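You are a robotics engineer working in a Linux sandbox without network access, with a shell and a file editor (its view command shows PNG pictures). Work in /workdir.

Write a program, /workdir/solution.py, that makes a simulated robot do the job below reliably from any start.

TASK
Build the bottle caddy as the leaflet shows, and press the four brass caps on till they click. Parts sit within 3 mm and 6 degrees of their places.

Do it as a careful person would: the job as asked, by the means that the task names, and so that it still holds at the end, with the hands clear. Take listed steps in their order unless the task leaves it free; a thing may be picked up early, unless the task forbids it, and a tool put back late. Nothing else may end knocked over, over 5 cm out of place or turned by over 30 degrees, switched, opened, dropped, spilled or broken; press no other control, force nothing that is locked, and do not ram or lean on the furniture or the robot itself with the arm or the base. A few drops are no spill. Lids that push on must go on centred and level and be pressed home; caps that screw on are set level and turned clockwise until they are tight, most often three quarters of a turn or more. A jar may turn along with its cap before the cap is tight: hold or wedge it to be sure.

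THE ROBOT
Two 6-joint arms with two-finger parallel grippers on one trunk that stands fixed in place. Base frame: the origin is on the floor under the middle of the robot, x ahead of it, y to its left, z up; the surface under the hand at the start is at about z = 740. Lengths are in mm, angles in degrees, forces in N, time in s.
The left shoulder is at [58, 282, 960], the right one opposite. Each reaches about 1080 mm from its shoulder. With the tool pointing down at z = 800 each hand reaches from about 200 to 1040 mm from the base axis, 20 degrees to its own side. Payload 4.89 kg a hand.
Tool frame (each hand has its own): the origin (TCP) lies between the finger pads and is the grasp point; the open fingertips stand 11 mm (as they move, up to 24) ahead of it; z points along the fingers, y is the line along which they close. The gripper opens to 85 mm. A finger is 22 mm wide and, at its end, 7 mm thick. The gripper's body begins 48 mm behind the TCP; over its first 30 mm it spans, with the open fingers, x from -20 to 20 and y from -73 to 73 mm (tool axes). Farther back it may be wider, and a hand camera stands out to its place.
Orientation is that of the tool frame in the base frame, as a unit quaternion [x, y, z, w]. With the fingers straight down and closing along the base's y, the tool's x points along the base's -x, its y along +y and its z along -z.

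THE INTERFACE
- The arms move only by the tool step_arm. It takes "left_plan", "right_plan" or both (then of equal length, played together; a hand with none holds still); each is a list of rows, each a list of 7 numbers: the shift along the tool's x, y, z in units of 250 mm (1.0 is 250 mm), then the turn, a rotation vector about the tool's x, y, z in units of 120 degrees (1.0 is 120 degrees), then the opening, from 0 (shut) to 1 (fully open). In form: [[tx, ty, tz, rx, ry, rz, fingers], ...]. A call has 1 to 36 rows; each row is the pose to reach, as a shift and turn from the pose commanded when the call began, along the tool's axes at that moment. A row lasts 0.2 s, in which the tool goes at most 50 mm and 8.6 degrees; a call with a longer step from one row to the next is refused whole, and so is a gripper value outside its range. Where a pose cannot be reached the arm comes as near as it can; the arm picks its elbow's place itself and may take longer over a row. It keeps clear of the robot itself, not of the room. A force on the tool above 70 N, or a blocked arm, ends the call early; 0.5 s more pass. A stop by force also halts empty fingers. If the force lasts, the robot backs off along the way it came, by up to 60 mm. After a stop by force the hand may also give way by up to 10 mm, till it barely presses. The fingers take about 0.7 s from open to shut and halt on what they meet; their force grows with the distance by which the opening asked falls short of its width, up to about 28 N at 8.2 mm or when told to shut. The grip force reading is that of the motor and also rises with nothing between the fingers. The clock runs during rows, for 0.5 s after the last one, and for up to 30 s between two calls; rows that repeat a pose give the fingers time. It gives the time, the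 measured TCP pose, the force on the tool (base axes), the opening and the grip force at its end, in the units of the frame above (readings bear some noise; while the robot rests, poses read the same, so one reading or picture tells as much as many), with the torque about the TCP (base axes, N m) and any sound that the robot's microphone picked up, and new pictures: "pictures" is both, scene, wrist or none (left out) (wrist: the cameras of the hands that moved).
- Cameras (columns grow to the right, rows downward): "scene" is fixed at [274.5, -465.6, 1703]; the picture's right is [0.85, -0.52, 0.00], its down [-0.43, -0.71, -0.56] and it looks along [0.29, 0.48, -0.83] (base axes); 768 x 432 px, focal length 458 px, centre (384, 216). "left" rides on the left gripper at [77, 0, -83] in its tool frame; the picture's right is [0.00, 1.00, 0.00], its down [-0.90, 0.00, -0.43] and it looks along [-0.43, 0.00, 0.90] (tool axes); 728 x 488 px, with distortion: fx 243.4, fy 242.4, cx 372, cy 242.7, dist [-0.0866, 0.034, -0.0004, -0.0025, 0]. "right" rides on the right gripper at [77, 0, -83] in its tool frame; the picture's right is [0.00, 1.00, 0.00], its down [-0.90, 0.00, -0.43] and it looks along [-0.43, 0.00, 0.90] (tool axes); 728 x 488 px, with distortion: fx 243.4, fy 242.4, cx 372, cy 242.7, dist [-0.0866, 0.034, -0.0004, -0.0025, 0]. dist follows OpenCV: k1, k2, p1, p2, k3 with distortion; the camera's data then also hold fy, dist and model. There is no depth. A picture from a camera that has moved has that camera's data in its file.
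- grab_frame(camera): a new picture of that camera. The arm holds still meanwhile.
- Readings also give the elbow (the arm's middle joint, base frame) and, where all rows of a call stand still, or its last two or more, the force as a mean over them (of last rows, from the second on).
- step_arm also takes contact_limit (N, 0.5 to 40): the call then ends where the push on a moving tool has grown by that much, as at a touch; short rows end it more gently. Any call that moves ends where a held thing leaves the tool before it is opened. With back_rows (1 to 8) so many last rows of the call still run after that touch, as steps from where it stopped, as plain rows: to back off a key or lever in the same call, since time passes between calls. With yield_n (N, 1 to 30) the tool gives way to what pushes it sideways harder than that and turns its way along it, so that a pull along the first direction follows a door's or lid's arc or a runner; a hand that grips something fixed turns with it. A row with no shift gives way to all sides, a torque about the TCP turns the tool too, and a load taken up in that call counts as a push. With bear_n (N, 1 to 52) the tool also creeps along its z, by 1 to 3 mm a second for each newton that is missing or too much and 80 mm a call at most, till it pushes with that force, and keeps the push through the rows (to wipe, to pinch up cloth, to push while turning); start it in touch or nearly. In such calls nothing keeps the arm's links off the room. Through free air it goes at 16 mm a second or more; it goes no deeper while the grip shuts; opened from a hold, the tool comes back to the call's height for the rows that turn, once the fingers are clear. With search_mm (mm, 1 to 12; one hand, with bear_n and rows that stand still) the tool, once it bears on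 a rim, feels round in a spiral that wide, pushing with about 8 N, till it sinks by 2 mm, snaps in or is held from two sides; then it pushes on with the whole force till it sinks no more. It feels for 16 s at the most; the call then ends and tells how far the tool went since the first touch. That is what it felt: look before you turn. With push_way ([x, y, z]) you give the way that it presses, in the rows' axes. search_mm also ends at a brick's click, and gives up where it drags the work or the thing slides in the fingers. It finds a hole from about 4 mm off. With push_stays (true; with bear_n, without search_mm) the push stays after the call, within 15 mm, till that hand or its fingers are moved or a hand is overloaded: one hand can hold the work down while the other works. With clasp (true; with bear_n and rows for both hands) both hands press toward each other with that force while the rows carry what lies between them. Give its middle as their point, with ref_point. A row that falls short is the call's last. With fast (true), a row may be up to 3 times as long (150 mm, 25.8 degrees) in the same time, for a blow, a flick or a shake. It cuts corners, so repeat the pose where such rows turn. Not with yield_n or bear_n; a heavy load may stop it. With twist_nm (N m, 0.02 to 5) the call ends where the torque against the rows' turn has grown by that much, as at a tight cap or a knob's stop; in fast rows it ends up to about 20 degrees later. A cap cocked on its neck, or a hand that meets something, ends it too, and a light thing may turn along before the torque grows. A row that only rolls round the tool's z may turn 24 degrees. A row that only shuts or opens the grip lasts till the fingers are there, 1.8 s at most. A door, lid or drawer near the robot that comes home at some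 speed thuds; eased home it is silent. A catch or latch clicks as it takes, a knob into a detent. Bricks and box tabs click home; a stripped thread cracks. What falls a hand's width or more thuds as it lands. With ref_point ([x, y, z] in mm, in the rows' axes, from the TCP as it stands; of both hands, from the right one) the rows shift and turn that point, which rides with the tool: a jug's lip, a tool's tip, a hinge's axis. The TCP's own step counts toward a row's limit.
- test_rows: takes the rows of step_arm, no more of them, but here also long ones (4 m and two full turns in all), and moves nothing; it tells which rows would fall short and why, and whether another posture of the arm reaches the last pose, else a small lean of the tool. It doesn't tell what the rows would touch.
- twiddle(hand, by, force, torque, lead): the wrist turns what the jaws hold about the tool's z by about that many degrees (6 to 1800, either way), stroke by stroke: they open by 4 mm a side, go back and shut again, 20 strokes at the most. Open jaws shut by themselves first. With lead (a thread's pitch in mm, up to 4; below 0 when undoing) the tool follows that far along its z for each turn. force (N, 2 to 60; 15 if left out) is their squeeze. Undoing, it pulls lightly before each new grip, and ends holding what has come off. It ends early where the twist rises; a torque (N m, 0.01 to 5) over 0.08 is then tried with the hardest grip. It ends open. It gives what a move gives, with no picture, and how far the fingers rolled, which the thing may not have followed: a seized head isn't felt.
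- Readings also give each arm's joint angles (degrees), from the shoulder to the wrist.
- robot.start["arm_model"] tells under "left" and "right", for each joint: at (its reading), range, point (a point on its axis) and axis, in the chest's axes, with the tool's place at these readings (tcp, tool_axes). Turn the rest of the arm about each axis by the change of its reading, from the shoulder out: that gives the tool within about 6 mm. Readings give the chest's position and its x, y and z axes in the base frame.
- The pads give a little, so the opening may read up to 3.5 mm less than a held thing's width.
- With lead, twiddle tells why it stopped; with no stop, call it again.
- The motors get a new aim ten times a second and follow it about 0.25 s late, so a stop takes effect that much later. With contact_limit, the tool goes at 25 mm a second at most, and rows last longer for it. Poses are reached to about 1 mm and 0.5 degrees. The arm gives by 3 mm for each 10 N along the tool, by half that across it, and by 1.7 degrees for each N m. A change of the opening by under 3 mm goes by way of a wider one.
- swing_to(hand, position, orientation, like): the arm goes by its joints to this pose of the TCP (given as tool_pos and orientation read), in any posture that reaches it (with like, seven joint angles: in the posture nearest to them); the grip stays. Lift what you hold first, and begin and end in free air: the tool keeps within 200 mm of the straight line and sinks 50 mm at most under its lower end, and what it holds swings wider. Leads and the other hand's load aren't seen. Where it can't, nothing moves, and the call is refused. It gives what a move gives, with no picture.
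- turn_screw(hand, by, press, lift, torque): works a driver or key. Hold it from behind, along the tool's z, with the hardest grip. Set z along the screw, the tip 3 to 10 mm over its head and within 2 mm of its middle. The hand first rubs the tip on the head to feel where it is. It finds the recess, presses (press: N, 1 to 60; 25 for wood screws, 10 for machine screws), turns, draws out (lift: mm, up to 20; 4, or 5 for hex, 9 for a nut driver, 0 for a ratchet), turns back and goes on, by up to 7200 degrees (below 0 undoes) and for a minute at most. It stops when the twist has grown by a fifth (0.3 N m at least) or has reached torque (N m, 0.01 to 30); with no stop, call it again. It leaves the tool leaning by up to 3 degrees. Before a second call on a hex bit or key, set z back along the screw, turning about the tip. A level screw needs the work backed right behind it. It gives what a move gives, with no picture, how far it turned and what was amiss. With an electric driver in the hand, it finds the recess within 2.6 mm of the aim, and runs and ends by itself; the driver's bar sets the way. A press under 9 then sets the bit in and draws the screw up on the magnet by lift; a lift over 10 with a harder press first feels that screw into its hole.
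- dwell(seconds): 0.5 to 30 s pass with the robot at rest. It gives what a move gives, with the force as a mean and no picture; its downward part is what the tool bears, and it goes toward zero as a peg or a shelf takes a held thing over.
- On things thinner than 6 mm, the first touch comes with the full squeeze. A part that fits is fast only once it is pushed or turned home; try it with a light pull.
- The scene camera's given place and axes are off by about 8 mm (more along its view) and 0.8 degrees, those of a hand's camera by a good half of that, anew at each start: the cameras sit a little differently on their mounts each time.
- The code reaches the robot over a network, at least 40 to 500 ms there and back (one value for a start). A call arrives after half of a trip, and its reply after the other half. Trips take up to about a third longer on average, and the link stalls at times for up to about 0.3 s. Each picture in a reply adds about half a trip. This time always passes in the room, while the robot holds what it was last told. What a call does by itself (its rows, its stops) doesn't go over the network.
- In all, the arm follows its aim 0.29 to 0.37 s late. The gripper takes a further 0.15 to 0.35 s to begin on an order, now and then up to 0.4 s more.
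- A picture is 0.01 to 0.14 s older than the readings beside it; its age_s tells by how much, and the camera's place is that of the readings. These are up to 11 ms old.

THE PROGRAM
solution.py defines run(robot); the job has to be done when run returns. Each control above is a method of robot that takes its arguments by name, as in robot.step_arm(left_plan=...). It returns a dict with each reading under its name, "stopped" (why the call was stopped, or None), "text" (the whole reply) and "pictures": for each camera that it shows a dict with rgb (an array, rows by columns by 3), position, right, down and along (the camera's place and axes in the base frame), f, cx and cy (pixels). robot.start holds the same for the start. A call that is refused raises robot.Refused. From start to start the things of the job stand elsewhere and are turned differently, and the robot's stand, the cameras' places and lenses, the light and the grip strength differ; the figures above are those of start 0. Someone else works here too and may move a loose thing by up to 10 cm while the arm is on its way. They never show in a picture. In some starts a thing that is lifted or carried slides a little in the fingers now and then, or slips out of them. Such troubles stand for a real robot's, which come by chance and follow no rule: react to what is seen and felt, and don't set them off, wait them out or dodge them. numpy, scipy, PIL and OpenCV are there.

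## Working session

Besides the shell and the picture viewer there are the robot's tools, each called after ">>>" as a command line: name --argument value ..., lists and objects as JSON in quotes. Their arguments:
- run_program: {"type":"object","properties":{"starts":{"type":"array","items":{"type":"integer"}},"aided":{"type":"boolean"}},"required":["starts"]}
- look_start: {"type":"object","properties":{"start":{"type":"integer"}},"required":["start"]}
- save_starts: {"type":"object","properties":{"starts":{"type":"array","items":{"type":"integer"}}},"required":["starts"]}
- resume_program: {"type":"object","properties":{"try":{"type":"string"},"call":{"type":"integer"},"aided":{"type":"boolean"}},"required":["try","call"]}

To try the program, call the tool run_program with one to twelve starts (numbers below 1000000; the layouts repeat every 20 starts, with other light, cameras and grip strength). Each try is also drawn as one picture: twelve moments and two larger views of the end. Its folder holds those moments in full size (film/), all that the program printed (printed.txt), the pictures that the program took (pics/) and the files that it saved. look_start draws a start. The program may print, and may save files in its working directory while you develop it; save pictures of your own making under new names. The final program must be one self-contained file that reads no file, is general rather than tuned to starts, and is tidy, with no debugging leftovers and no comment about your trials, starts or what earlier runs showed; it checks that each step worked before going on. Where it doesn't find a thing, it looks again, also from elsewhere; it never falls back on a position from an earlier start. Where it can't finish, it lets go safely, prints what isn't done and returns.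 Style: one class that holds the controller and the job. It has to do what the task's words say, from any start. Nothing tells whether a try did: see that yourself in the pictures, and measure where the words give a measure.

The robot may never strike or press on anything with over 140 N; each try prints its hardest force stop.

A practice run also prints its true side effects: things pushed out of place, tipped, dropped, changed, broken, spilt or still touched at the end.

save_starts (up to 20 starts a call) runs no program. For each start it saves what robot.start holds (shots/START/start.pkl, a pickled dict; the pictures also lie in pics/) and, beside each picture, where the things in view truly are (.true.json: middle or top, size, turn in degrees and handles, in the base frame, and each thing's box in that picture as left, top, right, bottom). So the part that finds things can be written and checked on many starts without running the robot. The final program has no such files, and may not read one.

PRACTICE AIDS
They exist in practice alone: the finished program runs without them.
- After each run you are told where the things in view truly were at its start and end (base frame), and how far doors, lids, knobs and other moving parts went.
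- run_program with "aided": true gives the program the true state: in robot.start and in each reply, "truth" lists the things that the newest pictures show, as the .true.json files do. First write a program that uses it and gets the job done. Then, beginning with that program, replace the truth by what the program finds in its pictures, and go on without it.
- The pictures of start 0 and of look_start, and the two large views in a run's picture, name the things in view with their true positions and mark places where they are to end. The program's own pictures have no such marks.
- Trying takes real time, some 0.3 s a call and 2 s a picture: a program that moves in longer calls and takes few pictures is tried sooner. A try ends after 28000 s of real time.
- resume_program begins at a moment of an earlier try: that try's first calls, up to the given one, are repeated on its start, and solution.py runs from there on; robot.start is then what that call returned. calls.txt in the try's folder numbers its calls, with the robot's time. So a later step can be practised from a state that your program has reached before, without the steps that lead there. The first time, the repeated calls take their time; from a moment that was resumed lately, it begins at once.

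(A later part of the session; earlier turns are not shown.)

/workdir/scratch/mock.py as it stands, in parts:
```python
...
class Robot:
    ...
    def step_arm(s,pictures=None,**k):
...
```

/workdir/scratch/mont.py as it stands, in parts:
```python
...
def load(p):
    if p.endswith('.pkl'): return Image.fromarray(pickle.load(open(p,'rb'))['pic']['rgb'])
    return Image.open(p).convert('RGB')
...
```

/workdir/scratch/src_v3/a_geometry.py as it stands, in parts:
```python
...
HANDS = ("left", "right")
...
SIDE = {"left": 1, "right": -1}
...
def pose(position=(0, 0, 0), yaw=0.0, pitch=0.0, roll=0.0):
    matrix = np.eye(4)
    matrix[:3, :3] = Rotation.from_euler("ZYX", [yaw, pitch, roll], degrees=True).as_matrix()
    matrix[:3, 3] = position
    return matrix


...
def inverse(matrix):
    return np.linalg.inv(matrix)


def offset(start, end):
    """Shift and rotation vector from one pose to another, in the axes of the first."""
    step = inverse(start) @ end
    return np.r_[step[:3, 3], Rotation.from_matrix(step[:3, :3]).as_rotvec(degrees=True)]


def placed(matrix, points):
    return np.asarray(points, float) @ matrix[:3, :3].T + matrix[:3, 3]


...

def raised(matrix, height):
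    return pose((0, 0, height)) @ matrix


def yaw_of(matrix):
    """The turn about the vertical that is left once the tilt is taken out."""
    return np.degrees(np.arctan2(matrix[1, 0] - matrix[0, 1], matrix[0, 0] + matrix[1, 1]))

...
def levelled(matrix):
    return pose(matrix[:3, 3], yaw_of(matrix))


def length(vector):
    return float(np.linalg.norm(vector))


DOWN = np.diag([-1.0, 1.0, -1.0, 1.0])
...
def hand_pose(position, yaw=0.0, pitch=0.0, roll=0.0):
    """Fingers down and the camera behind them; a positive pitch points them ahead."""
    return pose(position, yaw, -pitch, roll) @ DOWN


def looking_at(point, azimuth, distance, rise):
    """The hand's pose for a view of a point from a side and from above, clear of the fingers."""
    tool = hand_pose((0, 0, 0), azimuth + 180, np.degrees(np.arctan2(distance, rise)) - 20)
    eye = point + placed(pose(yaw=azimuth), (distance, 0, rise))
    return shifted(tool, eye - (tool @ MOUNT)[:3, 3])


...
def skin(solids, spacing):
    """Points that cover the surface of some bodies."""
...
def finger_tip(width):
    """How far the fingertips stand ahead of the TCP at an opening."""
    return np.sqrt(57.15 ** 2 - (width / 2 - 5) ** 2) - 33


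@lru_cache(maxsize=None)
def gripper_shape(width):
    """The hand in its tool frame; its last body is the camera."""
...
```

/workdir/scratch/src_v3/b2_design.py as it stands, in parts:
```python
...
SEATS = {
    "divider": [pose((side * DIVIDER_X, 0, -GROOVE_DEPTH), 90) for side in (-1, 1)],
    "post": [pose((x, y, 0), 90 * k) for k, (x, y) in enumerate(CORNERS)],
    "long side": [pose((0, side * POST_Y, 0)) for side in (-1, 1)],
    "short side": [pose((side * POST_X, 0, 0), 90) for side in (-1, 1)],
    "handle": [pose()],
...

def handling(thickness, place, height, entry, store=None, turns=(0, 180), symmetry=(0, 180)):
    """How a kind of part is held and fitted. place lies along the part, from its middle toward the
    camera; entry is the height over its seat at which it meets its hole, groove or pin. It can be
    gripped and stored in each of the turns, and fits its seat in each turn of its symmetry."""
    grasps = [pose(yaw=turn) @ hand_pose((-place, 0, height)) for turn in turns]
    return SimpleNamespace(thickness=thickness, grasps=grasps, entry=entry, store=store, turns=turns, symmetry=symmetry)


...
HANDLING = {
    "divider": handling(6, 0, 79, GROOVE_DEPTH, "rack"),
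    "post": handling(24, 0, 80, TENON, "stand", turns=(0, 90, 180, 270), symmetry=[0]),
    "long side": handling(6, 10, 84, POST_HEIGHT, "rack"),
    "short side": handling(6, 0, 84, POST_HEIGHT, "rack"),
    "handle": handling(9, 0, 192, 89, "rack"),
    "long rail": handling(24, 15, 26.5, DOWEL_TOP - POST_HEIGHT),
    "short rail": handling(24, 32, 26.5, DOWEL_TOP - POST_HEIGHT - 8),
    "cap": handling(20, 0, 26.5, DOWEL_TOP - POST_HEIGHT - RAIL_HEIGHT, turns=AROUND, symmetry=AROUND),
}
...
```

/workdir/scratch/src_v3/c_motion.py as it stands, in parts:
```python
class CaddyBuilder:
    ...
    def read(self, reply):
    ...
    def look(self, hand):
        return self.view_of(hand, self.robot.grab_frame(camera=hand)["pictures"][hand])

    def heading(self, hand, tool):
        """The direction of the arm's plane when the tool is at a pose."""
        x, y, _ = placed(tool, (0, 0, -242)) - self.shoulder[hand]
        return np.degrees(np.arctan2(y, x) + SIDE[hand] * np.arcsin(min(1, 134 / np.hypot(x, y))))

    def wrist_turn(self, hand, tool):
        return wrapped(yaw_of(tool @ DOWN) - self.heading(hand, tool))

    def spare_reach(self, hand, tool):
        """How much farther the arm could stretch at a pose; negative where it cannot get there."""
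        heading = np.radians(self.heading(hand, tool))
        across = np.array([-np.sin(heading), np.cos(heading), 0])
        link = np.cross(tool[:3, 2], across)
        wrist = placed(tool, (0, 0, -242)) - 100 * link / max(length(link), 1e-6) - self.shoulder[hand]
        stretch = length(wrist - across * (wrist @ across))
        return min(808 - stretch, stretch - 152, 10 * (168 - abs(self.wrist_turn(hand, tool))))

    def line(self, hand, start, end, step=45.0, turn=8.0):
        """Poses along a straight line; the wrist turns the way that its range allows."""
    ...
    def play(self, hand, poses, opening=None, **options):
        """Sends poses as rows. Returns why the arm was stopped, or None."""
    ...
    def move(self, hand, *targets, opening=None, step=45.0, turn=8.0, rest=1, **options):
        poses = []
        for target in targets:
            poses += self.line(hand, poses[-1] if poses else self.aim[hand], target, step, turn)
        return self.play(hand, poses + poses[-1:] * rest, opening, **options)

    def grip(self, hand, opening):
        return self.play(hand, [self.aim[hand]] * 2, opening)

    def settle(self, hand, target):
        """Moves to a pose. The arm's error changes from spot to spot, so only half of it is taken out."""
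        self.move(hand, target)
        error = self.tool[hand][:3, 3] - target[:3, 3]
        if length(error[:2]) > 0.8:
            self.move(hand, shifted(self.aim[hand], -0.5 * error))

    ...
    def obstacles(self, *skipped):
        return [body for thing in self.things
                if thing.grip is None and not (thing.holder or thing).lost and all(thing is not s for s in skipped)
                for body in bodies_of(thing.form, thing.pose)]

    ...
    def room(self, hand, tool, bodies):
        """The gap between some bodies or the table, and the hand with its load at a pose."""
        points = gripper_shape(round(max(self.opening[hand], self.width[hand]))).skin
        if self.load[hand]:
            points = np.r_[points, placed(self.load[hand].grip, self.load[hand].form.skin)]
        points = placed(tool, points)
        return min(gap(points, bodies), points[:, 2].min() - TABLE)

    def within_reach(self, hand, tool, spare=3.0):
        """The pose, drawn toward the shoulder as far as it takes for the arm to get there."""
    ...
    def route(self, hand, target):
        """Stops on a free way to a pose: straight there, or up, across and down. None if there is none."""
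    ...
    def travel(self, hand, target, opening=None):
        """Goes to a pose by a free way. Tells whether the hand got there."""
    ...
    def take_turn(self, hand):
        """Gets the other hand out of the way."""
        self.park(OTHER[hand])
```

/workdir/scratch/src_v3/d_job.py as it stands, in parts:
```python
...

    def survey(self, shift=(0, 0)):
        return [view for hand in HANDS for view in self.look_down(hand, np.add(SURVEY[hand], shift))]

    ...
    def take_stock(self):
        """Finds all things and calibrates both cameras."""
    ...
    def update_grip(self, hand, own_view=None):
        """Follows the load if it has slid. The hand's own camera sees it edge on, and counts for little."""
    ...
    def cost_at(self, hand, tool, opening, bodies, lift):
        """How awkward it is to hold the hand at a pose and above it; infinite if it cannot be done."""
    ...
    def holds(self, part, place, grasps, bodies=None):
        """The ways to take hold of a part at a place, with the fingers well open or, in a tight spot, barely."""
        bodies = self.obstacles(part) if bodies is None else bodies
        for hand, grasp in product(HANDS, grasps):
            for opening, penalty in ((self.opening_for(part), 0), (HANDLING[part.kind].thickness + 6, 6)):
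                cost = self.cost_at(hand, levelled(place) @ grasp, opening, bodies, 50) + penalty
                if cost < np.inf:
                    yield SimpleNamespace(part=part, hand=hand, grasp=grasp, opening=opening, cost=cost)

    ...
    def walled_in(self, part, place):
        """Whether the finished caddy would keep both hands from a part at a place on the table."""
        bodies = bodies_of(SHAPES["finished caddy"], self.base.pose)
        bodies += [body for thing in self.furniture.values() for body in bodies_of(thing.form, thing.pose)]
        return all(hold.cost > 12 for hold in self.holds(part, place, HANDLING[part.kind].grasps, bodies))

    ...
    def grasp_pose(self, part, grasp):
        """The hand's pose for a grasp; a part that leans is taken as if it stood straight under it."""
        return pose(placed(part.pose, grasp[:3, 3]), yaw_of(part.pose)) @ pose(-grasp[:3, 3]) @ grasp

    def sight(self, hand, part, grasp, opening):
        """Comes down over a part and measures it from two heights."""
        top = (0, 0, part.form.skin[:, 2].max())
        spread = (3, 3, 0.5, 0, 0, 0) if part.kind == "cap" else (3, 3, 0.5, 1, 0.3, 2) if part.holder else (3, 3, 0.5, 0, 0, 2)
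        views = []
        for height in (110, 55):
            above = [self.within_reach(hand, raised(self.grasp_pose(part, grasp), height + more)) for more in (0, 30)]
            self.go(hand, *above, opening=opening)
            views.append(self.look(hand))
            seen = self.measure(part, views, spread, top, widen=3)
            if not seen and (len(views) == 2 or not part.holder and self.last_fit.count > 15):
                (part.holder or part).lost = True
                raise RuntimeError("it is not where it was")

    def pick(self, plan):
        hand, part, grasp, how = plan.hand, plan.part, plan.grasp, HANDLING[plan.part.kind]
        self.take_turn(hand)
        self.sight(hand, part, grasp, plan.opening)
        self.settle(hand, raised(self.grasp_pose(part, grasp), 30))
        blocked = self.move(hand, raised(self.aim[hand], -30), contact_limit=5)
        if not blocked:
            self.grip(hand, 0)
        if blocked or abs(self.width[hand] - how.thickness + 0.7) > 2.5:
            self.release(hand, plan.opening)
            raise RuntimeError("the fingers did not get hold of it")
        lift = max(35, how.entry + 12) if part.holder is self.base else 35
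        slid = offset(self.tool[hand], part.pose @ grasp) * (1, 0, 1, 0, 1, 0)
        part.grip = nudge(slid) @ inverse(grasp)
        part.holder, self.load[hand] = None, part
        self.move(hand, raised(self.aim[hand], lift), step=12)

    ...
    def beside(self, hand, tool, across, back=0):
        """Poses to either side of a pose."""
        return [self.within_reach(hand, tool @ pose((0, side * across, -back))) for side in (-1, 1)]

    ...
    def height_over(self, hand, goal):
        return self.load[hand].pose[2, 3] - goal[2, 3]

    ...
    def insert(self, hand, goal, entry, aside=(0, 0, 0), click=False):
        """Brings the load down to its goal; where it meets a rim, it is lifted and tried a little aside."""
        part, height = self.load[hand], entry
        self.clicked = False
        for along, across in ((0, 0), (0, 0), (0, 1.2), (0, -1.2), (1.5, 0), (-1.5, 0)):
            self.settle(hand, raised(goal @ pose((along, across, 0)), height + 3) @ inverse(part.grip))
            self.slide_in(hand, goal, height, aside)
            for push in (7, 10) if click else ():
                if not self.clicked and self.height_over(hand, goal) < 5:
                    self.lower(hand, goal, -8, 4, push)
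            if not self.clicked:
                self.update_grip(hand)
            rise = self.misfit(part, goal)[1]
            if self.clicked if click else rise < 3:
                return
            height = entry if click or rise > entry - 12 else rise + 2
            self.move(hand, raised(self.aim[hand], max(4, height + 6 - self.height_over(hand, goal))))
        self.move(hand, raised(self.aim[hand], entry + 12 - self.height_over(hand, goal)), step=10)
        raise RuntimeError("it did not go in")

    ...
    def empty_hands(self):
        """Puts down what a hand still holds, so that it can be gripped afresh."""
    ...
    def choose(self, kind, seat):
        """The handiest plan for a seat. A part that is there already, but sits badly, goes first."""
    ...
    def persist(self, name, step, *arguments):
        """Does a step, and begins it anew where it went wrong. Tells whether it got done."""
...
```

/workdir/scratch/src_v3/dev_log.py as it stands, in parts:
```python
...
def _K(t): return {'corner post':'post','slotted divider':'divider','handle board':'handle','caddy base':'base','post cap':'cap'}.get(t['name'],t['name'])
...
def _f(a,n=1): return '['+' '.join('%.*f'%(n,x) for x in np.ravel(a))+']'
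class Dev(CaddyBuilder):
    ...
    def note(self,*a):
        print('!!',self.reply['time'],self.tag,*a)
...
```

View /workdir/scratch/a.png

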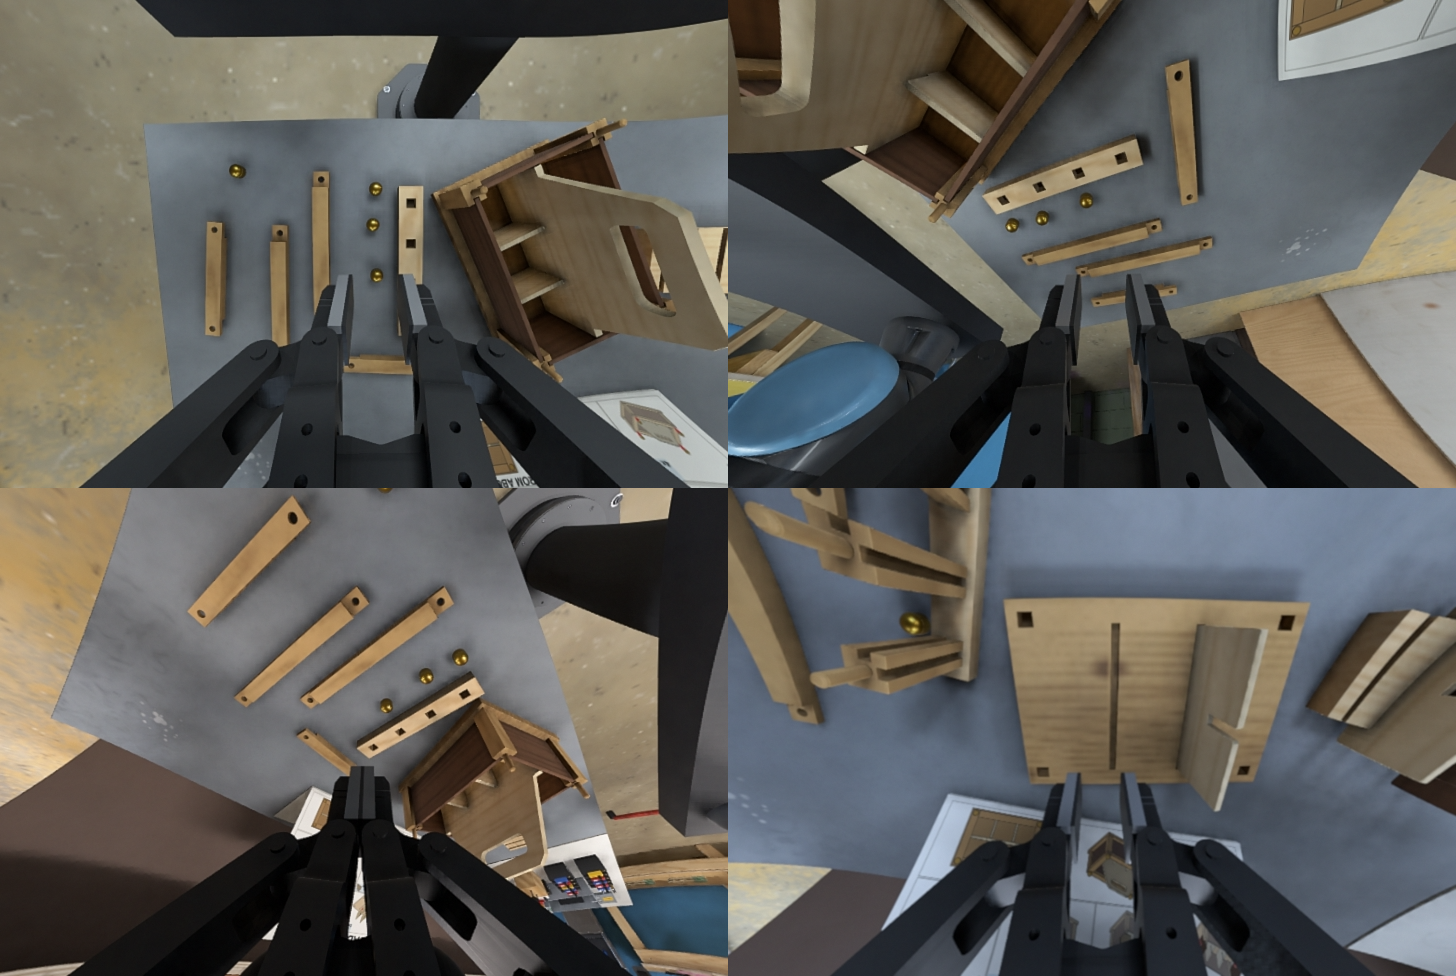

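```bash
cd /workdir && grep -A3 "^{'" runs/002_start0/printed.txt | grep -i "row\|reach" | cut -c1-600 | head -5; python3 - <<'E'
import re
def sub(f,a,b,n=1):
    s=open(f).read(); assert s.count(a)>=1,(f,a); open(f,'w').write(s.replace(a,b) if n==0 else s.replace(a,b,n))
f='src/b2_design.py'
sub(f,'''def handling(thickness, place, height, entry,''','''def handling(thickness, place, heights, entry,''')
sub(f,'''hand_pose((-place, 0, height)) for turn in turns]''','''hand_pose((-place, 0, height)) for turn in turns for height in heights]''')
sub(f,'handling(6, 0, 79,','handling(6, 0, (63, 73),')
sub(f,'handling(24, 0, 80,','handling(24, 0, [76],')
sub(f,'handling(6, 10, 84,','handling(6, 10, [75],')
sub(f,'handling(6, 0, 84,','handling(6, 0, [75],')
sub(f,'handling(9, 0, 192,','handling(9, 0, [166],')
sub(f,'handling(24, 15, 26.5,','handling(24, 15, [25.5],')
sub(f,'handling(24, 32, 26.5,','handling(24, 32, [25.5],')
sub(f,'handling(20, 0, 26.5,','handling(20, 0, [26],')
f='src/a_geometry.py'
sub(f,'''def raised(matrix, height):
    return pose((0, 0, height)) @ matrix
''','''def raised(matrix, height):
    return pose((0, 0, height)) @ matrix


def backed(tool, distance):
    return tool @ pose((0, 0, -distance))
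''')
sub(f,'''@lru_cache(maxsize=None)
def gripper_shape''','''def depth_of(form, grasp):
    """How far a part reaches in between the fingers."""
    points = placed(inverse(grasp), form.skin)
    return finger_tip(20) - points[np.abs(points[:, 0]) < 16, 2].min()


@lru_cache(maxsize=None)
def gripper_shape''')
f='src/c_motion.py'
sub(f,'''        return min(808 - stretch, stretch - 152, 10 * (168 - abs(self.wrist_turn(hand, tool))))''',
'''        return min(808 - stretch, stretch - 152, 10 * (168 - abs(self.wrist_turn(hand, tool))),
                   10 * (58 + SIDE[hand] * np.degrees(heading)))''')
f='src/d_job.py'
sub(f,'''                cost = self.cost_at(hand, levelled(place) @ grasp, opening, bodies, 50) + penalty
''','''                depth = depth_of(part.form, grasp)
                cost = self.cost_at(hand, levelled(place) @ grasp, opening, bodies, depth + 15) + penalty + 400 / depth
''')
sub(f,'hold.cost > 12 for','hold.cost > 12 + 400 / depth_of(part.form, hold.grasp) for')
sub(f,'''        for height in (110, 55):
            above = [self.within_reach(hand, raised(self.grasp_pose(part, grasp), height + more)) for more in (0, 30)]''',
'''        for height in depth_of(part.form, grasp) + np.array([85, 30]):
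            above = [self.within_reach(hand, raised(self.grasp_pose(part, grasp), height + more)) for more in (0, 30)]''')
sub(f,'''        self.settle(hand, raised(self.grasp_pose(part, grasp), 30))
        blocked = self.move(hand, raised(self.aim[hand], -30), contact_limit=5)''','''        hover = max(22, depth_of(part.form, grasp) + 5)
        self.settle(hand, raised(self.grasp_pose(part, grasp), hover))
        blocked = self.move(hand, raised(self.aim[hand], -hover), contact_limit=5)''')
sub(f,'''        if self.load[hand]:
            self.load[hand].grip = None
            self.load[hand] = None
        self.grip(hand, opening)
        self.move(hand, raised(self.aim[hand], 50), step=20)''','''        """Lets go, at first only by a crack so that the part comes to rest upright, and withdraws."""
        if self.load[hand]:
            self.load[hand].grip = None
            self.load[hand] = None
        self.play(hand, [self.aim[hand]] * 6, self.width[hand] + 3.5)
        self.grip(hand, opening)
        self.move(hand, raised(self.aim[hand], 70), step=20)''')
sub(f,'''            if not self.clicked:
                self.update_grip(hand)
            rise''','''            if not self.clicked and abs(self.height_over(hand, goal)) > 2.2:
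                self.update_grip(hand)
            rise''')
sub(f,'''    def survey(self''','''    def look_around(self, point):
        """Views of a spot from all sides."""
        views = []
        for hand in HANDS:
            self.take_turn(hand)
            for azimuth, distance in ((35, 170), (90, 220), (145, 170), (-90, 40)):
                tools = [self.within_reach(hand, looking_at(point, SIDE[hand] * azimuth, distance, rise)) for rise in (300, 360)]
                if any(self.room(hand, tool, self.obstacles()) > 30 and self.travel(hand, tool, 85) for tool in tools):
                    views.append(self.look(hand))
        return views

    def survey(self''')
E
cat > src/dev_drop.py <<'E'

class Drop(Dev):
    def sample_reach(self,rng):
        out=[]
        for k in range(130):
            hand=HANDS[k%2]
            p=np.array([rng.uniform(300,800),rng.uniform(-550,600),rng.uniform(770,1050)])
            if k%4<2: p[1]=SIDE[hand]*rng.uniform(-600,-100)
            tilt=rng.choice([0,20,45,45,65]); az=rng.uniform(-180,180)
            T=pose(p,az,tilt)@pose(yaw=rng.uniform(-180,180))@DOWN
            if self.spare_reach(hand,T)<0 and 58+SIDE[hand]*self.heading(hand,T)>0 and rng.random()<0.8: continue
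            L=self.line(hand,self.aim[hand],T,400,50)
            rows=[[*map(float,s[:3]/250),*map(float,s[3:]/120),1.0] for s in (offset(self.aim[hand],x) for x in L)]
            try: r=self.robot.test_rows(**{hand+'_plan':rows})
            except self.robot.Refused as e: r={'text':'REFUSED '+str(e)}
            out.append((hand,T,L,dict(self.aim),r))
        _pickle.dump(out,open('reach.pkl','wb'))
    def drop(self,kind,rng):
        seats=[s for s in SEATS[kind] if not any(t.seat is not None and t.kind==kind and length(t.seat[:3,3]-s[:3,3])<2 for t in self.things)]
        seat=seats[rng.integers(len(seats))]; self.tag='carry'
        plan=self.choose(kind,seat); hand,part=plan.hand,plan.part
        self.pick(plan)
        tool=raised(self.base.pose@seat@plan.turn,HANDLING[kind].entry+70)@inverse(part.grip)
        stops=next(filter(None,(self.route(hand,t) for t in sorted(self.beside(hand,tool,70),reverse=kind not in('post','divider'),key=lambda c:length(c[:2,3]-self.base.pose[:2,3])))))
        poses=[]
        for s in stops: poses+=self.line(hand,poses[-1] if poses else self.aim[hand],s,40)+[s]
        poses=poses[:30]; k=int(rng.uniform(0,0.9)*len(poses)); poses+=poses[-1:]*3
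        steps=[offset(self.aim[hand],t) for t in poses]
        rows=[[*map(float,s[:3]/250),*map(float,s[3:]/120),0.0 if i<k else 0.7] for i,s in enumerate(steps) if length(s[3:])<170]
        part.grip=self.load[hand]=None; part.lost=True; a=part.pose[:3,3].copy()
        self.read(self.robot.step_arm(**{hand+'_plan':rows},pictures='none')); self.aim[hand]=self.tool[hand]; self.opening[hand]=60
        mid=(a+self.tool[hand][:3,3])/2; mid[2]=770
        self.tag='drop'; self.note('DROPPED',kind,part.number,'row',k,'of',len(rows),'from',_f(a,0),'to',_f(self.tool[hand][:3,3],0),'views from',len(self.metas))
        self.move(hand,self.within_reach(hand,raised(self.aim[hand],60)))
        self.look_around(mid)
        seen={}
        for m in self.metas[-8:]:
            for t in m['truth'] or ():
                if _K(t)==kind and not any(o.kind==kind and not o.lost and length(placed(o.pose,o.form.skin.mean(0))-t['centre'])<12 for o in self.things): seen[tuple(np.round(t['centre'],-1))]=t
        for t in seen.values(): self.note('truth',t['centre'],t['yaw'],t['tilt'],t['foot_top_z'])
    def build(self):
        self.take_stock()
        seed=int(abs(self.base.pose[0,3])*100); rng=np.random.default_rng(seed)
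        self.sample_reach(rng)
        stage=int(self.base.pose[0,3]*10)%3
        for kind in ('divider','post')[:stage]:
            for seat in SEATS[kind]: self.persist(kind,self.install,kind,seat)
        kinds=[['cap','short rail','post','divider'],['cap','long rail','post','short side'],['cap','long rail',rng.choice(['short side','long side','handle'])]][stage]
        for kind in kinds:
            try: self.drop(kind,rng)
            except (RuntimeError,StopIteration) as e: self.note('failed',kind,e); self.empty_hands()
    def finish(self): pass
Dev=Drop
E
sh build.sh dev_log.py && cd scratch && timeout 550 python3 mock.py 3 5 14 1 2>&1 | grep -v -i warn | cut -c1-300; cd ..; sh build.sh dev_log.py dev_drop.py
```

```text
{'stopped': None, 'text': 'every row is in reach', 'every row is in reach': '', 'truth': [{'name': 'caddy base', 'centre': [615.0, 101.0, 750.0], 'size': [268.0, 194.0, 20.0], 'yaw': 11.0, 'tilt': 0, 'foot_top_z': [740.0, 760.0]}, {'name': 'corner post', 'centre': [520.0, -100.0, 811.0], 'size': [24.0, 24.0, 129.0], 'yaw': 90.0, 'tilt': 0, 'foot_top_z': [747.0, 876.0]}, {'name': 'corner post', 'centre': [580.0, -100.0, 811.0], 'size': [24.0, 24.0, 129.0], 'yaw': 90.0, 'tilt': 0, 'foot_top_z': [747.0, 876.0]}, {'name': 'corner post', 'centre': [640.0, -100.0, 811.0], 'size': [24.0, 24.0, 129.0]
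3 17s cpu sim 792 144 The cadd 1 ['long side relay long side']
5 13s cpu sim 773 144 The cadd 1 ['long side relay long side']
14 22s cpu sim 835 152 The cadd 0 ['divider relay cap early', 'divider relay cap early', 'long side relay long side']
1 16s cpu sim 800 148 The cadd 1 ['divider relay cap early', 'long side relay long side']
```

>>> run_program --starts '[60,61,62,63,64,65,66,67,69,72,75,78]' --aided true

```text
start 60: the program ran to its end; ended at 703 s after 431 calls; force stops 0; side effects: none; picture: runs/011_start60/film.png
truly, at the start (base frame, mm): caddy base middle [615.0, 101.0, 750.0], turned 11.0 degrees; corner post middle [520.0, -100.0, 811.0], turned 90.0 degrees; corner post middle [580.0, -100.0, 811.0], turned 90.0 degrees; corner post middle [640.0, -100.0, 811.0], turned 90.0 degrees; corner post middle [700.0, -100.0, 811.0], turned 90.0 degrees; slotted divider middle [610.0, 295.0, 789.0], turned 0.0 degrees; short side middle [610.0, 369.0, 794.0], turned 0.0 degrees; long side middle [610.0, 443.0, 794.0], turned 0.0 degrees; slotted divider middle [610.0, 332.0, 789.0], turned 0.0 degrees; short side middle [610.0, 406.0, 794.0], turned 0.0 degrees; long side middle [610.0, 480.0, 794.0], turned 0.0 degrees; handle board middle [610.0, 517.0, 850.0], turned 0.0 degrees; long rail middle [625.0, -275.0, 748.0], turned 0.0 degrees; short rail middle [620.0, -164.0, 748.0], turned -1.0 degrees; long rail middle [651.0, -384.0, 748.0], turned -151.0 degrees; short rail middle [719.0, -229.0, 748.0], turned -3.0 degrees
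truly, at the end (base frame, mm): caddy base middle [614.0, 98.0, 750.0], turned 11.0 degrees; corner post middle [515.0, -4.0, 811.0], turned 11.0 degrees; corner post middle [739.0, 37.0, 813.0], turned 102.0 degrees; corner post middle [713.0, 199.0, 811.0], turned -169.0 degrees; corner post middle [484.0, 154.0, 811.0], turned -78.0 degrees; slotted divider middle [570.0, 90.0, 791.0], turned -79.0 degrees; short side middle [610.0, 369.0, 794.0], turned 0.0 degrees; long side middle [610.0, 443.0, 794.0], turned 0.0 degrees; slotted divider middle [645.0, 104.0, 791.0], turned -79.0 degrees; short side middle [610.0, 406.0, 794.0], turned 0.0 degrees; long side middle [610.0, 480.0, 794.0], turned 0.0 degrees; handle board middle [787.0, 73.0, 820.0], turned 117.0 degrees
=========================================================================================================================================================================================================================================================================================================================================================================================================================================================================================================================================================================================================================================================================================================================================================================================================================================================================================================================================================================================================================================================================================================================================================================================================================================================================================================================================================================================================================================================================================================================================================================================================================================================================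==========================================================================================================================================================================================================================================================================================================================================================================================================================================================================================================================================================================================================================================================================================================================================================================================================================================================================================================================

start 61: the program ran to its end; ended at 637 s after 394 calls; force stops 0; side effects: none; picture: runs/011_start61/film.png
truly, at the start (base frame, mm): caddy base middle [644.0, -31.0, 750.0], turned -4.0 degrees; corner post middle [520.0, -200.0, 811.0], turned 90.0 degrees; corner post middle [580.0, -200.0, 811.0], turned 90.0 degrees; corner post middle [640.0, -200.0, 811.0], turned 90.0 degrees; corner post middle [700.0, -200.0, 811.0], turned 90.0 degrees; slotted divider middle [610.0, 195.0, 789.0], turned 0.0 degrees; short side middle [610.0, 269.0, 794.0], turned 0.0 degrees; long side middle [610.0, 343.0, 794.0], turned 0.0 degrees; slotted divider middle [610.0, 232.0, 789.0], turned 0.0 degrees; short side middle [610.0, 306.0, 794.0], turned 0.0 degrees; long side middle [610.0, 380.0, 794.0], turned 0.0 degrees; handle board middle [610.0, 417.0, 850.0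], turned 0.0 degrees; long rail middle [577.0, -387.0, 748.0], turned 2.0 degrees; short rail middle [612.0, -257.0, 748.0], turned -1.0 degrees; long rail middle [710.0, -458.0, 748.0], turned -1.0 degrees; short rail middle [645.0, -321.0, 748.0], turned -170.0 degrees
truly, at the end (base frame, mm): caddy base middle [644.0, -30.0, 750.0], turned -4.0 degrees; corner post middle [514.0, -104.0, 813.0], turned -4.0 degrees; corner post middle [755.0, -117.0, 811.0], turned 86.0 degrees; corner post middle [766.0, 42.0, 811.0], turned 176.0 degrees; corner post middle [532.0, 58.0, 811.0], turned -94.0 degrees; slotted divider middle [613.0, -27.0, 791.0], turned -94.0 degrees; short side middle [610.0, 269.0, 794.0], turned 0.0 degrees; long side middle [560.0, -64.0, 790.0], turned -85.0 degrees; slotted divider middle [689.0, -33.0, 791.0], turned -94.0 degrees; short side middle [610.0, 306.0, 794.0], turned 0.0 degrees; long side middle [610.0, 380.0, 794.0], turned 0.0 degrees; handle board middle [610.0, 417.0, 850.0], turned 0.0 degrees; long rail middle [577.0, -387.0, 748.0], turned 2.0 degrees; short rail middle [612.0, -257.0, 748.0], turned -1.0 degrees; long rail middle [642.0, -208.0, 768.0], turned -3.0 degrees; short rail middle [645.0, -321.0, 748.0], turned -170.0 degrees
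================================================================================================================================================================================================================================================================================================================================================================================================================================================================================================================================================================================================================================================================================================================================================================================================================================================================================================================================================================================================================================================================================================================================================================================================================================================================================================================================================================================================================================================================================================================================================================================================================================================================================================================================================================================================================================================================================================================================================================================================================================================================================================================================================================================================================================================================================================================================================================================================================================================================================================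===================================================================================================

start 62: the program ran to its end; ended at 589 s after 390 calls; force stops 0; side effects: none; picture: runs/011_start62/film.png
truly, at the start (base frame, mm): caddy base middle [516.0, 94.0, 750.0], turned 84.0 degrees; corner post middle [470.0, -100.0, 811.0], turned 90.0 degrees; corner post middle [530.0, -100.0, 811.0], turned 90.0 degrees; corner post middle [590.0, -100.0, 811.0], turned 90.0 degrees; corner post middle [650.0, -100.0, 811.0], turned 90.0 degrees; slotted divider middle [560.0, 295.0, 789.0], turned 0.0 degrees; short side middle [560.0, 369.0, 794.0], turned 0.0 degrees; long side middle [560.0, 443.0, 794.0], turned 0.0 degrees; slotted divider middle [560.0, 332.0, 789.0], turned 0.0 degrees; short side middle [560.0, 406.0, 794.0], turned 0.0 degrees; long side middle [560.0, 480.0, 794.0], turned 0.0 degrees; handle board middle [560.0, 517.0, 850.0], turned 0.0 degrees; long rail middle [555.0, -288.0, 748.0], turned 1.0 degrees; short rail middle [492.0, -160.0, 748.0], turned 1.0 degrees; long rail middle [691.0, -345.0, 748.0], turned 179.0 degrees; short rail middle [602.0, -222.0, 748.0], turned -7.0 degrees
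truly, at the end (base frame, mm): caddy base middle [515.0, 94.0, 750.0], turned 84.0 degrees; corner post middle [447.0, 218.0, 812.0], turned -96.0 degrees; corner post middle [607.0, 202.0, 811.0], turned 175.0 degrees; corner post middle [583.0, -31.0, 811.0], turned 84.0 degrees; corner post middle [423.0, -15.0, 811.0], turned -6.0 degrees; slotted divider middle [511.0, 56.0, 792.0], turned -6.0 degrees; short side middle [527.0, 239.0, 783.0], turned -5.0 degrees; long side middle [560.0, 443.0, 794.0], turned 0.0 degrees; slotted divider middle [519.0, 132.0, 792.0], turned -6.0 degrees; short side middle [560.0, 406.0, 794.0], turned 0.0 degrees; long side middle [560.0, 480.0, 794.0], turned 0.0 degrees; handle board middle [560.0, 517.0, 850.0], turned 0.0 degrees; long rail middle [555.0, -288.0, 748.0], turned 1.0 degrees; short rail middle [492.0, -160.0, 748.0], turned 1.0 degrees; long rail middle [691.0, -345.0, 748.0], turned 179.0 degrees; short rail middle [602.0, -222.0, 748.0], turned -7.0 degrees
==================================================================================================================================================================================================================================================================================================================================================================================================================================================================================================================================================================================================================================================================================================================================================================================================================================================================================================================================================================================================================================================================================================================================================================================================================================================================================================================================================================================================================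=================================================================================================================================================================================================================================================================================================================================================================================================================================================================================================================================================================================================================================================================================================================================================================================================================================================================================================================================================================================================================================================================================================================================================================================

start 63: the program ran to its end; ended at 608 s after 333 calls; force stops 0; side effects: none; picture: runs/011_start63/film.png
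truly, at the start (base frame, mm): caddy base middle [608.0, 12.0, 750.0], turned -136.0 degrees; corner post middle [470.0, -200.0, 811.0], turned 90.0 degrees; corner post middle [530.0, -200.0, 811.0], turned 90.0 degrees; corner post middle [590.0, -200.0, 811.0], turned 90.0 degrees; corner post middle [650.0, -200.0, 811.0], turned 90.0 degrees; slotted divider middle [560.0, 195.0, 789.0], turned 0.0 degrees; short side middle [560.0, 269.0, 794.0], turned 0.0 degrees; long side middle [560.0, 343.0, 794.0], turned 0.0 degrees; slotted divider middle [560.0, 232.0, 789.0], turned 0.0 degrees; short side middle [560.0, 306.0, 794.0], turned 0.0 degrees; long side middle [560.0, 380.0, 794.0], turned 0.0 degrees; handle board middle [560.0, 417.0, 850.0], turned 0.0 degrees; long rail middle [583.0, -387.0, 748.0], turned 2.0 degrees; short rail middle [619.0, -257.0, 748.0], turned -180.0 degrees; long rail middle [583.0, -474.0, 748.0], turned -167.0 degrees; short rail middle [633.0, -316.0, 748.0], turned -9.0 degrees
truly, at the end (base frame, mm): caddy base middle [608.0, 13.0, 750.0], turned -136.0 degrees; corner post middle [470.0, -200.0, 811.0], turned 90.0 degrees; corner post middle [530.0, -200.0, 811.0], turned 90.0 degrees; corner post middle [718.0, 185.0, 752.0], turned -40.0 degrees; corner post middle [650.0, -200.0, 811.0], turned 90.0 degrees; slotted divider middle [580.0, -14.0, 792.0], turned -46.0 degrees; short side middle [390.0, 14.0, 743.0], turned -109.0 degrees; long side middle [560.0, 343.0, 794.0], turned 0.0 degrees; slotted divider middle [635.0, 39.0, 792.0], turned -46.0 degrees; short side middle [560.0, 306.0, 794.0], turned 0.0 degrees; long side middle [560.0, 380.0, 794.0], turned 0.0 degrees; handle board middle [560.0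, 417.0, 850.0], turned 0.0 degrees; long rail middle [580.0, -384.0, 748.0], turned 3.0 degrees; short rail middle [619.0, -257.0, 748.0], turned -180.0 degrees; long rail middle [583.0, -474.0, 748.0], turned -167.0 degrees; short rail middle [633.0, -316.0, 748.0], turned -9.0 degrees
===============================================================================================================================================================================================================================================================================================================================================================================================================================================================================================================================================================================================================================================================================================================================================================================================================================================================================================================================================================================================================================================================================================================================================================================================================================================================================================================================================================================================================================================================================================================================================================================================================================================================================================================================================================================================================================================================================================================================================================================================================================================================================================================================================================================================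====================================================================================================================================================================================================================================================================================================================================================================================================

start 64: the program ran to its end; ended at 441 s after 246 calls; force stops 0; side effects: none; picture: runs/011_start64/film.png
truly, at the start (base frame, mm): caddy base middle [520.0, 139.0, 750.0], turned -161.0 degrees; corner post middle [370.0, -100.0, 811.0], turned 90.0 degrees; corner post middle [430.0, -100.0, 811.0], turned 90.0 degrees; corner post middle [490.0, -100.0, 811.0], turned 90.0 degrees; corner post middle [550.0, -100.0, 811.0], turned 90.0 degrees; slotted divider middle [460.0, 295.0, 789.0], turned 0.0 degrees; short side middle [460.0, 369.0, 794.0], turned 0.0 degrees; long side middle [460.0, 443.0, 794.0], turned 0.0 degrees; slotted divider middle [460.0, 332.0, 789.0], turned 0.0 degrees; short side middle [460.0, 406.0, 794.0], turned 0.0 degrees; long side middle [460.0, 480.0, 794.0], turned 0.0 degrees; handle board middle [460.0, 517.0, 850.0], turned 0.0 degrees; long rail middle [400.0, -280.0, 748.0], turned 3.0 degrees; short rail middle [453.0, -176.0, 748.0], turned 2.0 degrees; long rail middle [443.0, -442.0, 748.0], turned 177.0 degrees; short rail middle [451.0, -226.0, 748.0], turned 3.0 degrees
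truly, at the end (base frame, mm): caddy base middle [520.0, 139.0, 750.0], turned -161.0 degrees; corner post middle [370.0, -100.0, 811.0], turned 90.0 degrees; corner post middle [430.0, -100.0, 811.0], turned 90.0 degrees; corner post middle [490.0, -100.0, 811.0], turned 90.0 degrees; corner post middle [554.0, 6.0, 752.0], turned 116.0 degrees; slotted divider middle [459.0, 260.0, 767.0], turned 18.0 degrees; short side middle [460.0, 369.0, 794.0], turned 0.0 degrees; long side middle [460.0, 443.0, 794.0], turned 0.0 degrees; slotted divider middle [460.0, 332.0, 789.0], turned 0.0 degrees; short side middle [460.0, 406.0, 794.0], turned 0.0 degrees; long side middle [460.0, 480.0, 794.0], turned 0.0 degrees; handle board middle [460.0, 517.0, 850.0], turned 0.0 degrees; long rail middle [400.0, -280.0, 748.0], turned 3.0 degrees; short rail middle [453.0, -176.0, 748.0], turned 2.0 degrees; long rail middle [443.0, -442.0, 748.0], turned 177.0 degrees; short rail middle [392.0, -248.0, 748.0], turned 3.0 degrees
=================================================================================================================================================================================================================================================================================================================================================================================================================================================================================================================================================================================================================================================================================================================================================================================================================================================================================================================================================================================================================================================================================================================================================================================================================================================================================================================================================================================================================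==================================================================================================================================================================================================================================================================================================================================================================================================================================================================================================================================================================================================================================================================================================================================================================================================================================================================================================================================================================================================================================================================================================================================================================================

start 65: the program ran to its end; ended at 452 s after 325 calls; force stops 0; side effects: bc post1 is still touched; picture: runs/011_start65/film.png
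truly, at the start (base frame, mm): caddy base middle [602.0, 48.0, 750.0], turned -74.0 degrees; corner post middle [420.0, -150.0, 811.0], turned 90.0 degrees; corner post middle [480.0, -150.0, 811.0], turned 90.0 degrees; corner post middle [540.0, -150.0, 811.0], turned 90.0 degrees; corner post middle [600.0, -150.0, 811.0], turned 90.0 degrees; slotted divider middle [510.0, 245.0, 789.0], turned 0.0 degrees; short side middle [510.0, 319.0, 794.0], turned 0.0 degrees; long side middle [510.0, 393.0, 794.0], turned 0.0 degrees; slotted divider middle [510.0, 282.0, 789.0], turned 0.0 degrees; short side middle [510.0, 356.0, 794.0], turned 0.0 degrees; long side middle [510.0, 430.0, 794.0], turned 0.0 degrees; handle board middle [510.0, 467.0, 850.0], turned 0.0 degrees; long rail middle [596.0, -317.0, 748.0], turned -179.0 degrees; short rail middle [448.0, -474.0, 748.0], turned 27.0 degrees; long rail middle [534.0, -381.0, 748.0], turned 0.0 degrees; short rail middle [431.0, -235.0, 748.0], turned -7.0 degrees
truly, at the end (base frame, mm): caddy base middle [602.0, 48.0, 750.0], turned -74.0 degrees; corner post middle [419.0, -149.0, 847.0], turned 91.0 degrees; corner post middle [480.0, -150.0, 811.0], turned 90.0 degrees; corner post middle [540.0, -150.0, 811.0], turned 90.0 degrees; corner post middle [600.0, -150.0, 811.0], turned 90.0 degrees; slotted divider middle [591.0, 84.0, 792.0], turned 16.0 degrees; short side middle [510.0, 319.0, 794.0], turned 0.0 degrees; long side middle [510.0, 393.0, 794.0], turned 0.0 degrees; slotted divider middle [613.0, 11.0, 792.0], turned 16.0 degrees; short side middle [510.0, 356.0, 794.0], turned 0.0 degrees; long side middle [510.0, 430.0, 794.0], turned 0.0 degrees; handle board middle [510.0, 467.0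, 850.0], turned 0.0 degrees; long rail middle [459.0, 21.0, 748.0], turned -58.0 degrees; short rail middle [448.0, -474.0, 748.0], turned 27.0 degrees; long rail middle [534.0, -381.0, 748.0], turned 0.0 degrees; short rail middle [431.0, -235.0, 748.0], turned -7.0 degrees
===========================================================================================================================================================================================================================================================================================================================================================================================================================================================================================================================================================================================================================================================================================================================================================================================================================================================================================================================================================================================================================================================================================================================================================================================================================================================================================================================================================================================================================================================================================================================================================================================================================================================================================================================================================================================================================================================================================================================================================================================================================================================================================================================================================================================================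========================================================================================================================================================================================================================================================================================================================================================================================

start 66: the program ran to its end; ended at 503 s after 320 calls; force stops 0; side effects: bc end1 is still touched; picture: runs/011_start66/film.png
truly, at the start (base frame, mm): caddy base middle [486.0, -22.0, 750.0], turned 25.0 degrees; corner post middle [420.0, -200.0, 811.0], turned 90.0 degrees; corner post middle [480.0, -200.0, 811.0], turned 90.0 degrees; corner post middle [540.0, -200.0, 811.0], turned 90.0 degrees; corner post middle [600.0, -200.0, 811.0], turned 90.0 degrees; slotted divider middle [510.0, 195.0, 789.0], turned 0.0 degrees; short side middle [510.0, 269.0, 794.0], turned 0.0 degrees; long side middle [510.0, 343.0, 794.0], turned 0.0 degrees; slotted divider middle [510.0, 232.0, 789.0], turned 0.0 degrees; short side middle [510.0, 306.0, 794.0], turned 0.0 degrees; long side middle [510.0, 380.0, 794.0], turned 0.0 degrees; handle board middle [510.0, 417.0, 850.0], turned 0.0 degrees; long rail middle [500.0, -335.0, 748.0], turned -1.0 degrees; short rail middle [536.0, -506.0, 748.0], turned -6.0 degrees; long rail middle [578.0, -403.0, 748.0], turned -2.0 degrees; short rail middle [683.0, -213.0, 748.0], turned -93.0 degrees
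truly, at the end (base frame, mm): caddy base middle [486.0, -22.0, 750.0], turned 25.0 degrees; corner post middle [420.0, -200.0, 811.0], turned 90.0 degrees; corner post middle [480.0, -200.0, 811.0], turned 90.0 degrees; corner post middle [540.0, -200.0, 811.0], turned 90.0 degrees; corner post middle [597.0, 18.0, 824.0], turned 117.0 degrees; slotted divider middle [453.0, -38.0, 792.0], turned -65.0 degrees; short side middle [224.0, 14.0, 782.0], turned -180.0 degrees; long side middle [510.0, 343.0, 794.0], turned 0.0 degrees; slotted divider middle [521.0, -6.0, 792.0], turned -65.0 degrees; short side middle [510.0, 306.0, 794.0], turned 0.0 degrees; long side middle [510.0, 380.0, 794.0], turned 0.0 degrees; handle board middle [510.0, 417.0, 850.0], turned 0.0 degrees; long rail middle [500.0, -335.0, 748.0], turned -1.0 degrees; short rail middle [536.0, -506.0, 748.0], turned -6.0 degrees; long rail middle [576.0, -389.0, 748.0], turned 8.0 degrees; short rail middle [683.0, -213.0, 748.0], turned -93.0 degrees
============================================================================================================================================================================================================================================================================================================================================================================================================================================================================================================================================================================================================================================================================================================================================================================================================================================================================================================================================================================================================================================================================================================================================================================================================================================================================================================================================================================================================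=======================================================================================================================================================================================================================================================================================================================================================================================================================================================================================================================================================================================================================================================================================================================================================================================================================================================================================================================================================================================================================================================================================================================================================================================

start 67: the program ran to its end; ended at 596 s after 375 calls; force stops 0; side effects: none; picture: runs/011_start67/film.png
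truly, at the start (base frame, mm): caddy base middle [604.0, 6.0, 750.0], turned -79.0 degrees; corner post middle [520.0, -200.0, 811.0], turned 90.0 degrees; corner post middle [580.0, -200.0, 811.0], turned 90.0 degrees; corner post middle [640.0, -200.0, 811.0], turned 90.0 degrees; corner post middle [700.0, -200.0, 811.0], turned 90.0 degrees; slotted divider middle [610.0, 195.0, 789.0], turned 0.0 degrees; short side middle [610.0, 269.0, 794.0], turned 0.0 degrees; long side middle [610.0, 343.0, 794.0], turned 0.0 degrees; slotted divider middle [610.0, 232.0, 789.0], turned 0.0 degrees; short side middle [610.0, 306.0, 794.0], turned 0.0 degrees; long side middle [610.0, 380.0, 794.0], turned 0.0 degrees; handle board middle [610.0, 417.0, 850.0], turned 0.0 degrees; long rail middle [619.0, -402.0, 748.0], turned 2.0 degrees; short rail middle [630.0, -256.0, 748.0], turned 1.0 degrees; long rail middle [573.0, -478.0, 748.0], turned 9.0 degrees; short rail middle [719.0, -317.0, 748.0], turned 174.0 degrees
truly, at the end (base frame, mm): caddy base middle [604.0, 6.0, 750.0], turned -79.0 degrees; corner post middle [503.0, 106.0, 811.0], turned -79.0 degrees; corner post middle [547.0, -124.0, 811.0], turned 11.0 degrees; corner post middle [704.0, -94.0, 811.0], turned 100.0 degrees; corner post middle [661.0, 136.0, 811.0], turned -169.0 degrees; slotted divider middle [597.0, 44.0, 792.0], turned 11.0 degrees; short side middle [610.0, 269.0, 794.0], turned 0.0 degrees; long side middle [610.0, 343.0, 794.0], turned 0.0 degrees; slotted divider middle [611.0, -32.0, 792.0], turned 11.0 degrees; short side middle [610.0, 306.0, 794.0], turned 0.0 degrees; long side middle [610.0, 380.0, 794.0], turned 0.0 degrees; handle board middle [610.0, 417.0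, 850.0], turned 0.0 degrees; long rail middle [485.0, -100.0, 760.0], turned 81.0 degrees; short rail middle [630.0, -256.0, 748.0], turned 1.0 degrees; long rail middle [573.0, -478.0, 748.0], turned 9.0 degrees; short rail middle [719.0, -317.0, 748.0], turned 174.0 degrees
==========================================================================================================================================================================================================================================================================================================================================================================================================================================================================================================================================================================================================================================================================================================================================================================================================================================================================================================================================================================================================================================================================================================================================================================================================================================================================================================================================================================================================================================================================================================================================================================================================================================================================================================================================================================================================================================================================================================================================================================================================================================================================================================================================================================================================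=========================================================================================================================================================================================================================================================================================================================================================================================

start 69: the program ran to its end; ended at 404 s after 264 calls; force stops 0; side effects: none; picture: runs/011_start69/film.png
truly, at the start (base frame, mm): caddy base middle [601.0, -6.0, 750.0], turned -90.0 degrees; corner post middle [470.0, -200.0, 811.0], turned 90.0 degrees; corner post middle [530.0, -200.0, 811.0], turned 90.0 degrees; corner post middle [590.0, -200.0, 811.0], turned 90.0 degrees; corner post middle [650.0, -200.0, 811.0], turned 90.0 degrees; slotted divider middle [560.0, 195.0, 789.0], turned 0.0 degrees; short side middle [560.0, 269.0, 794.0], turned 0.0 degrees; long side middle [560.0, 343.0, 794.0], turned 0.0 degrees; slotted divider middle [560.0, 232.0, 789.0], turned 0.0 degrees; short side middle [560.0, 306.0, 794.0], turned 0.0 degrees; long side middle [560.0, 380.0, 794.0], turned 0.0 degrees; handle board middle [560.0, 417.0, 850.0], turned 0.0 degrees; long rail middle [740.0, -204.0, 748.0], turned 92.0 degrees; short rail middle [600.0, -247.0, 748.0], turned 1.0 degrees; long rail middle [720.0, -456.0, 748.0], turned 167.0 degrees; short rail middle [615.0, -309.0, 748.0], turned 2.0 degrees
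truly, at the end (base frame, mm): caddy base middle [601.0, -6.0, 750.0], turned -90.0 degrees; corner post middle [399.0, -199.0, 761.0], turned 90.0 degrees; corner post middle [486.0, -152.0, 752.0], turned -100.0 degrees; corner post middle [590.0, -199.0, 811.0], turned 88.0 degrees; corner post middle [650.0, -200.0, 811.0], turned 90.0 degrees; slotted divider middle [557.0, 213.0, 801.0], turned 0.0 degrees; short side middle [560.0, 269.0, 794.0], turned 0.0 degrees; long side middle [560.0, 343.0, 794.0], turned 0.0 degrees; slotted divider middle [560.0, 233.0, 789.0], turned 0.0 degrees; short side middle [560.0, 306.0, 794.0], turned 0.0 degrees; long side middle [560.0, 380.0, 794.0], turned 0.0 degrees; long rail middle [740.0, -204.0, 748.0], turned 92.0 degrees; short rail middle [600.0, -247.0, 748.0], turned 1.0 degrees; long rail middle [720.0, -456.0, 748.0], turned 167.0 degrees; short rail middle [611.0, -311.0, 748.0], turned 2.0 degrees; post cap middle [554.0, -199.0, 769.0], turned 100.0 degrees
================================================================================================================================================================================================================================================================================================================================================================================================================================================================================================================================================================================================================================================================================================================================================================================================================================================================================================================================================================================================================================================================================================================================================================================================================================================================================================================================================================================================================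===================================================================================================================================================================================================================================================================================================================================================================================================================================================================================================================================================================================================================================================================================================================================================================================================================================================================================================================================================================================================================================================================================================================================================================================

start 72: the program ran to its end; ended at 411 s after 270 calls; force stops 0; side effects: bc cap1 on the floor; picture: runs/011_start72/film.png
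truly, at the start (base frame, mm): caddy base middle [560.0, 208.0, 750.0], turned -4.0 degrees; corner post middle [520.0, -50.0, 811.0], turned 90.0 degrees; corner post middle [580.0, -50.0, 811.0], turned 90.0 degrees; corner post middle [640.0, -50.0, 811.0], turned 90.0 degrees; corner post middle [700.0, -50.0, 811.0], turned 90.0 degrees; slotted divider middle [610.0, 345.0, 789.0], turned 0.0 degrees; short side middle [610.0, 419.0, 794.0], turned 0.0 degrees; long side middle [610.0, 493.0, 794.0], turned 0.0 degrees; slotted divider middle [610.0, 382.0, 789.0], turned 0.0 degrees; short side middle [610.0, 456.0, 794.0], turned 0.0 degrees; long side middle [610.0, 530.0, 794.0], turned 0.0 degrees; handle board middle [610.0, 567.0, 850.0], turned 0.0 degrees; long rail middle [606.0, -219.0, 748.0], turned 0.0 degrees; short rail middle [752.0, 12.0, 748.0], turned 82.0 degrees; long rail middle [602.0, -278.0, 748.0], turned -3.0 degrees; short rail middle [672.0, -396.0, 748.0], turned 161.0 degrees
truly, at the end (base frame, mm): caddy base middle [560.0, 208.0, 750.0], turned -4.0 degrees; corner post middle [520.0, -50.0, 811.0], turned 90.0 degrees; corner post middle [471.0, 172.0, 824.0], turned -129.0 degrees; corner post middle [640.0, -50.0, 811.0], turned 90.0 degrees; corner post middle [700.0, -50.0, 811.0], turned 90.0 degrees; slotted divider middle [605.0, 298.0, 770.0], turned -4.0 degrees; short side middle [610.0, 419.0, 794.0], turned 0.0 degrees; long side middle [610.0, 493.0, 794.0], turned 0.0 degrees; slotted divider middle [610.0, 382.0, 789.0], turned 0.0 degrees; short side middle [610.0, 456.0, 794.0], turned 0.0 degrees; long side middle [610.0, 530.0, 794.0], turned 0.0 degrees; handle board middle [610.0, 567.0, 850.0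], turned 0.0 degrees; long rail middle [606.0, -219.0, 748.0], turned 0.0 degrees; short rail middle [752.0, 12.0, 748.0], turned 82.0 degrees; long rail middle [602.0, -278.0, 748.0], turned -3.0 degrees; short rail middle [681.0, -377.0, 748.0], turned 139.0 degrees
==================================================================================================================================================================================================================================================================================================================================================================================================================================================================================================================================================================================================================================================================================================================================================================================================================================================================================================================================================================================================================================================================================================================================================================================================================================================================================================================================================================================================================================================================================================================================================================================================================================================================================================================================================================================================================================================================================================================================================================================================================================================================================================================================================================================================================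=================================================================================================================================================================================================================================================================================================================================================================================

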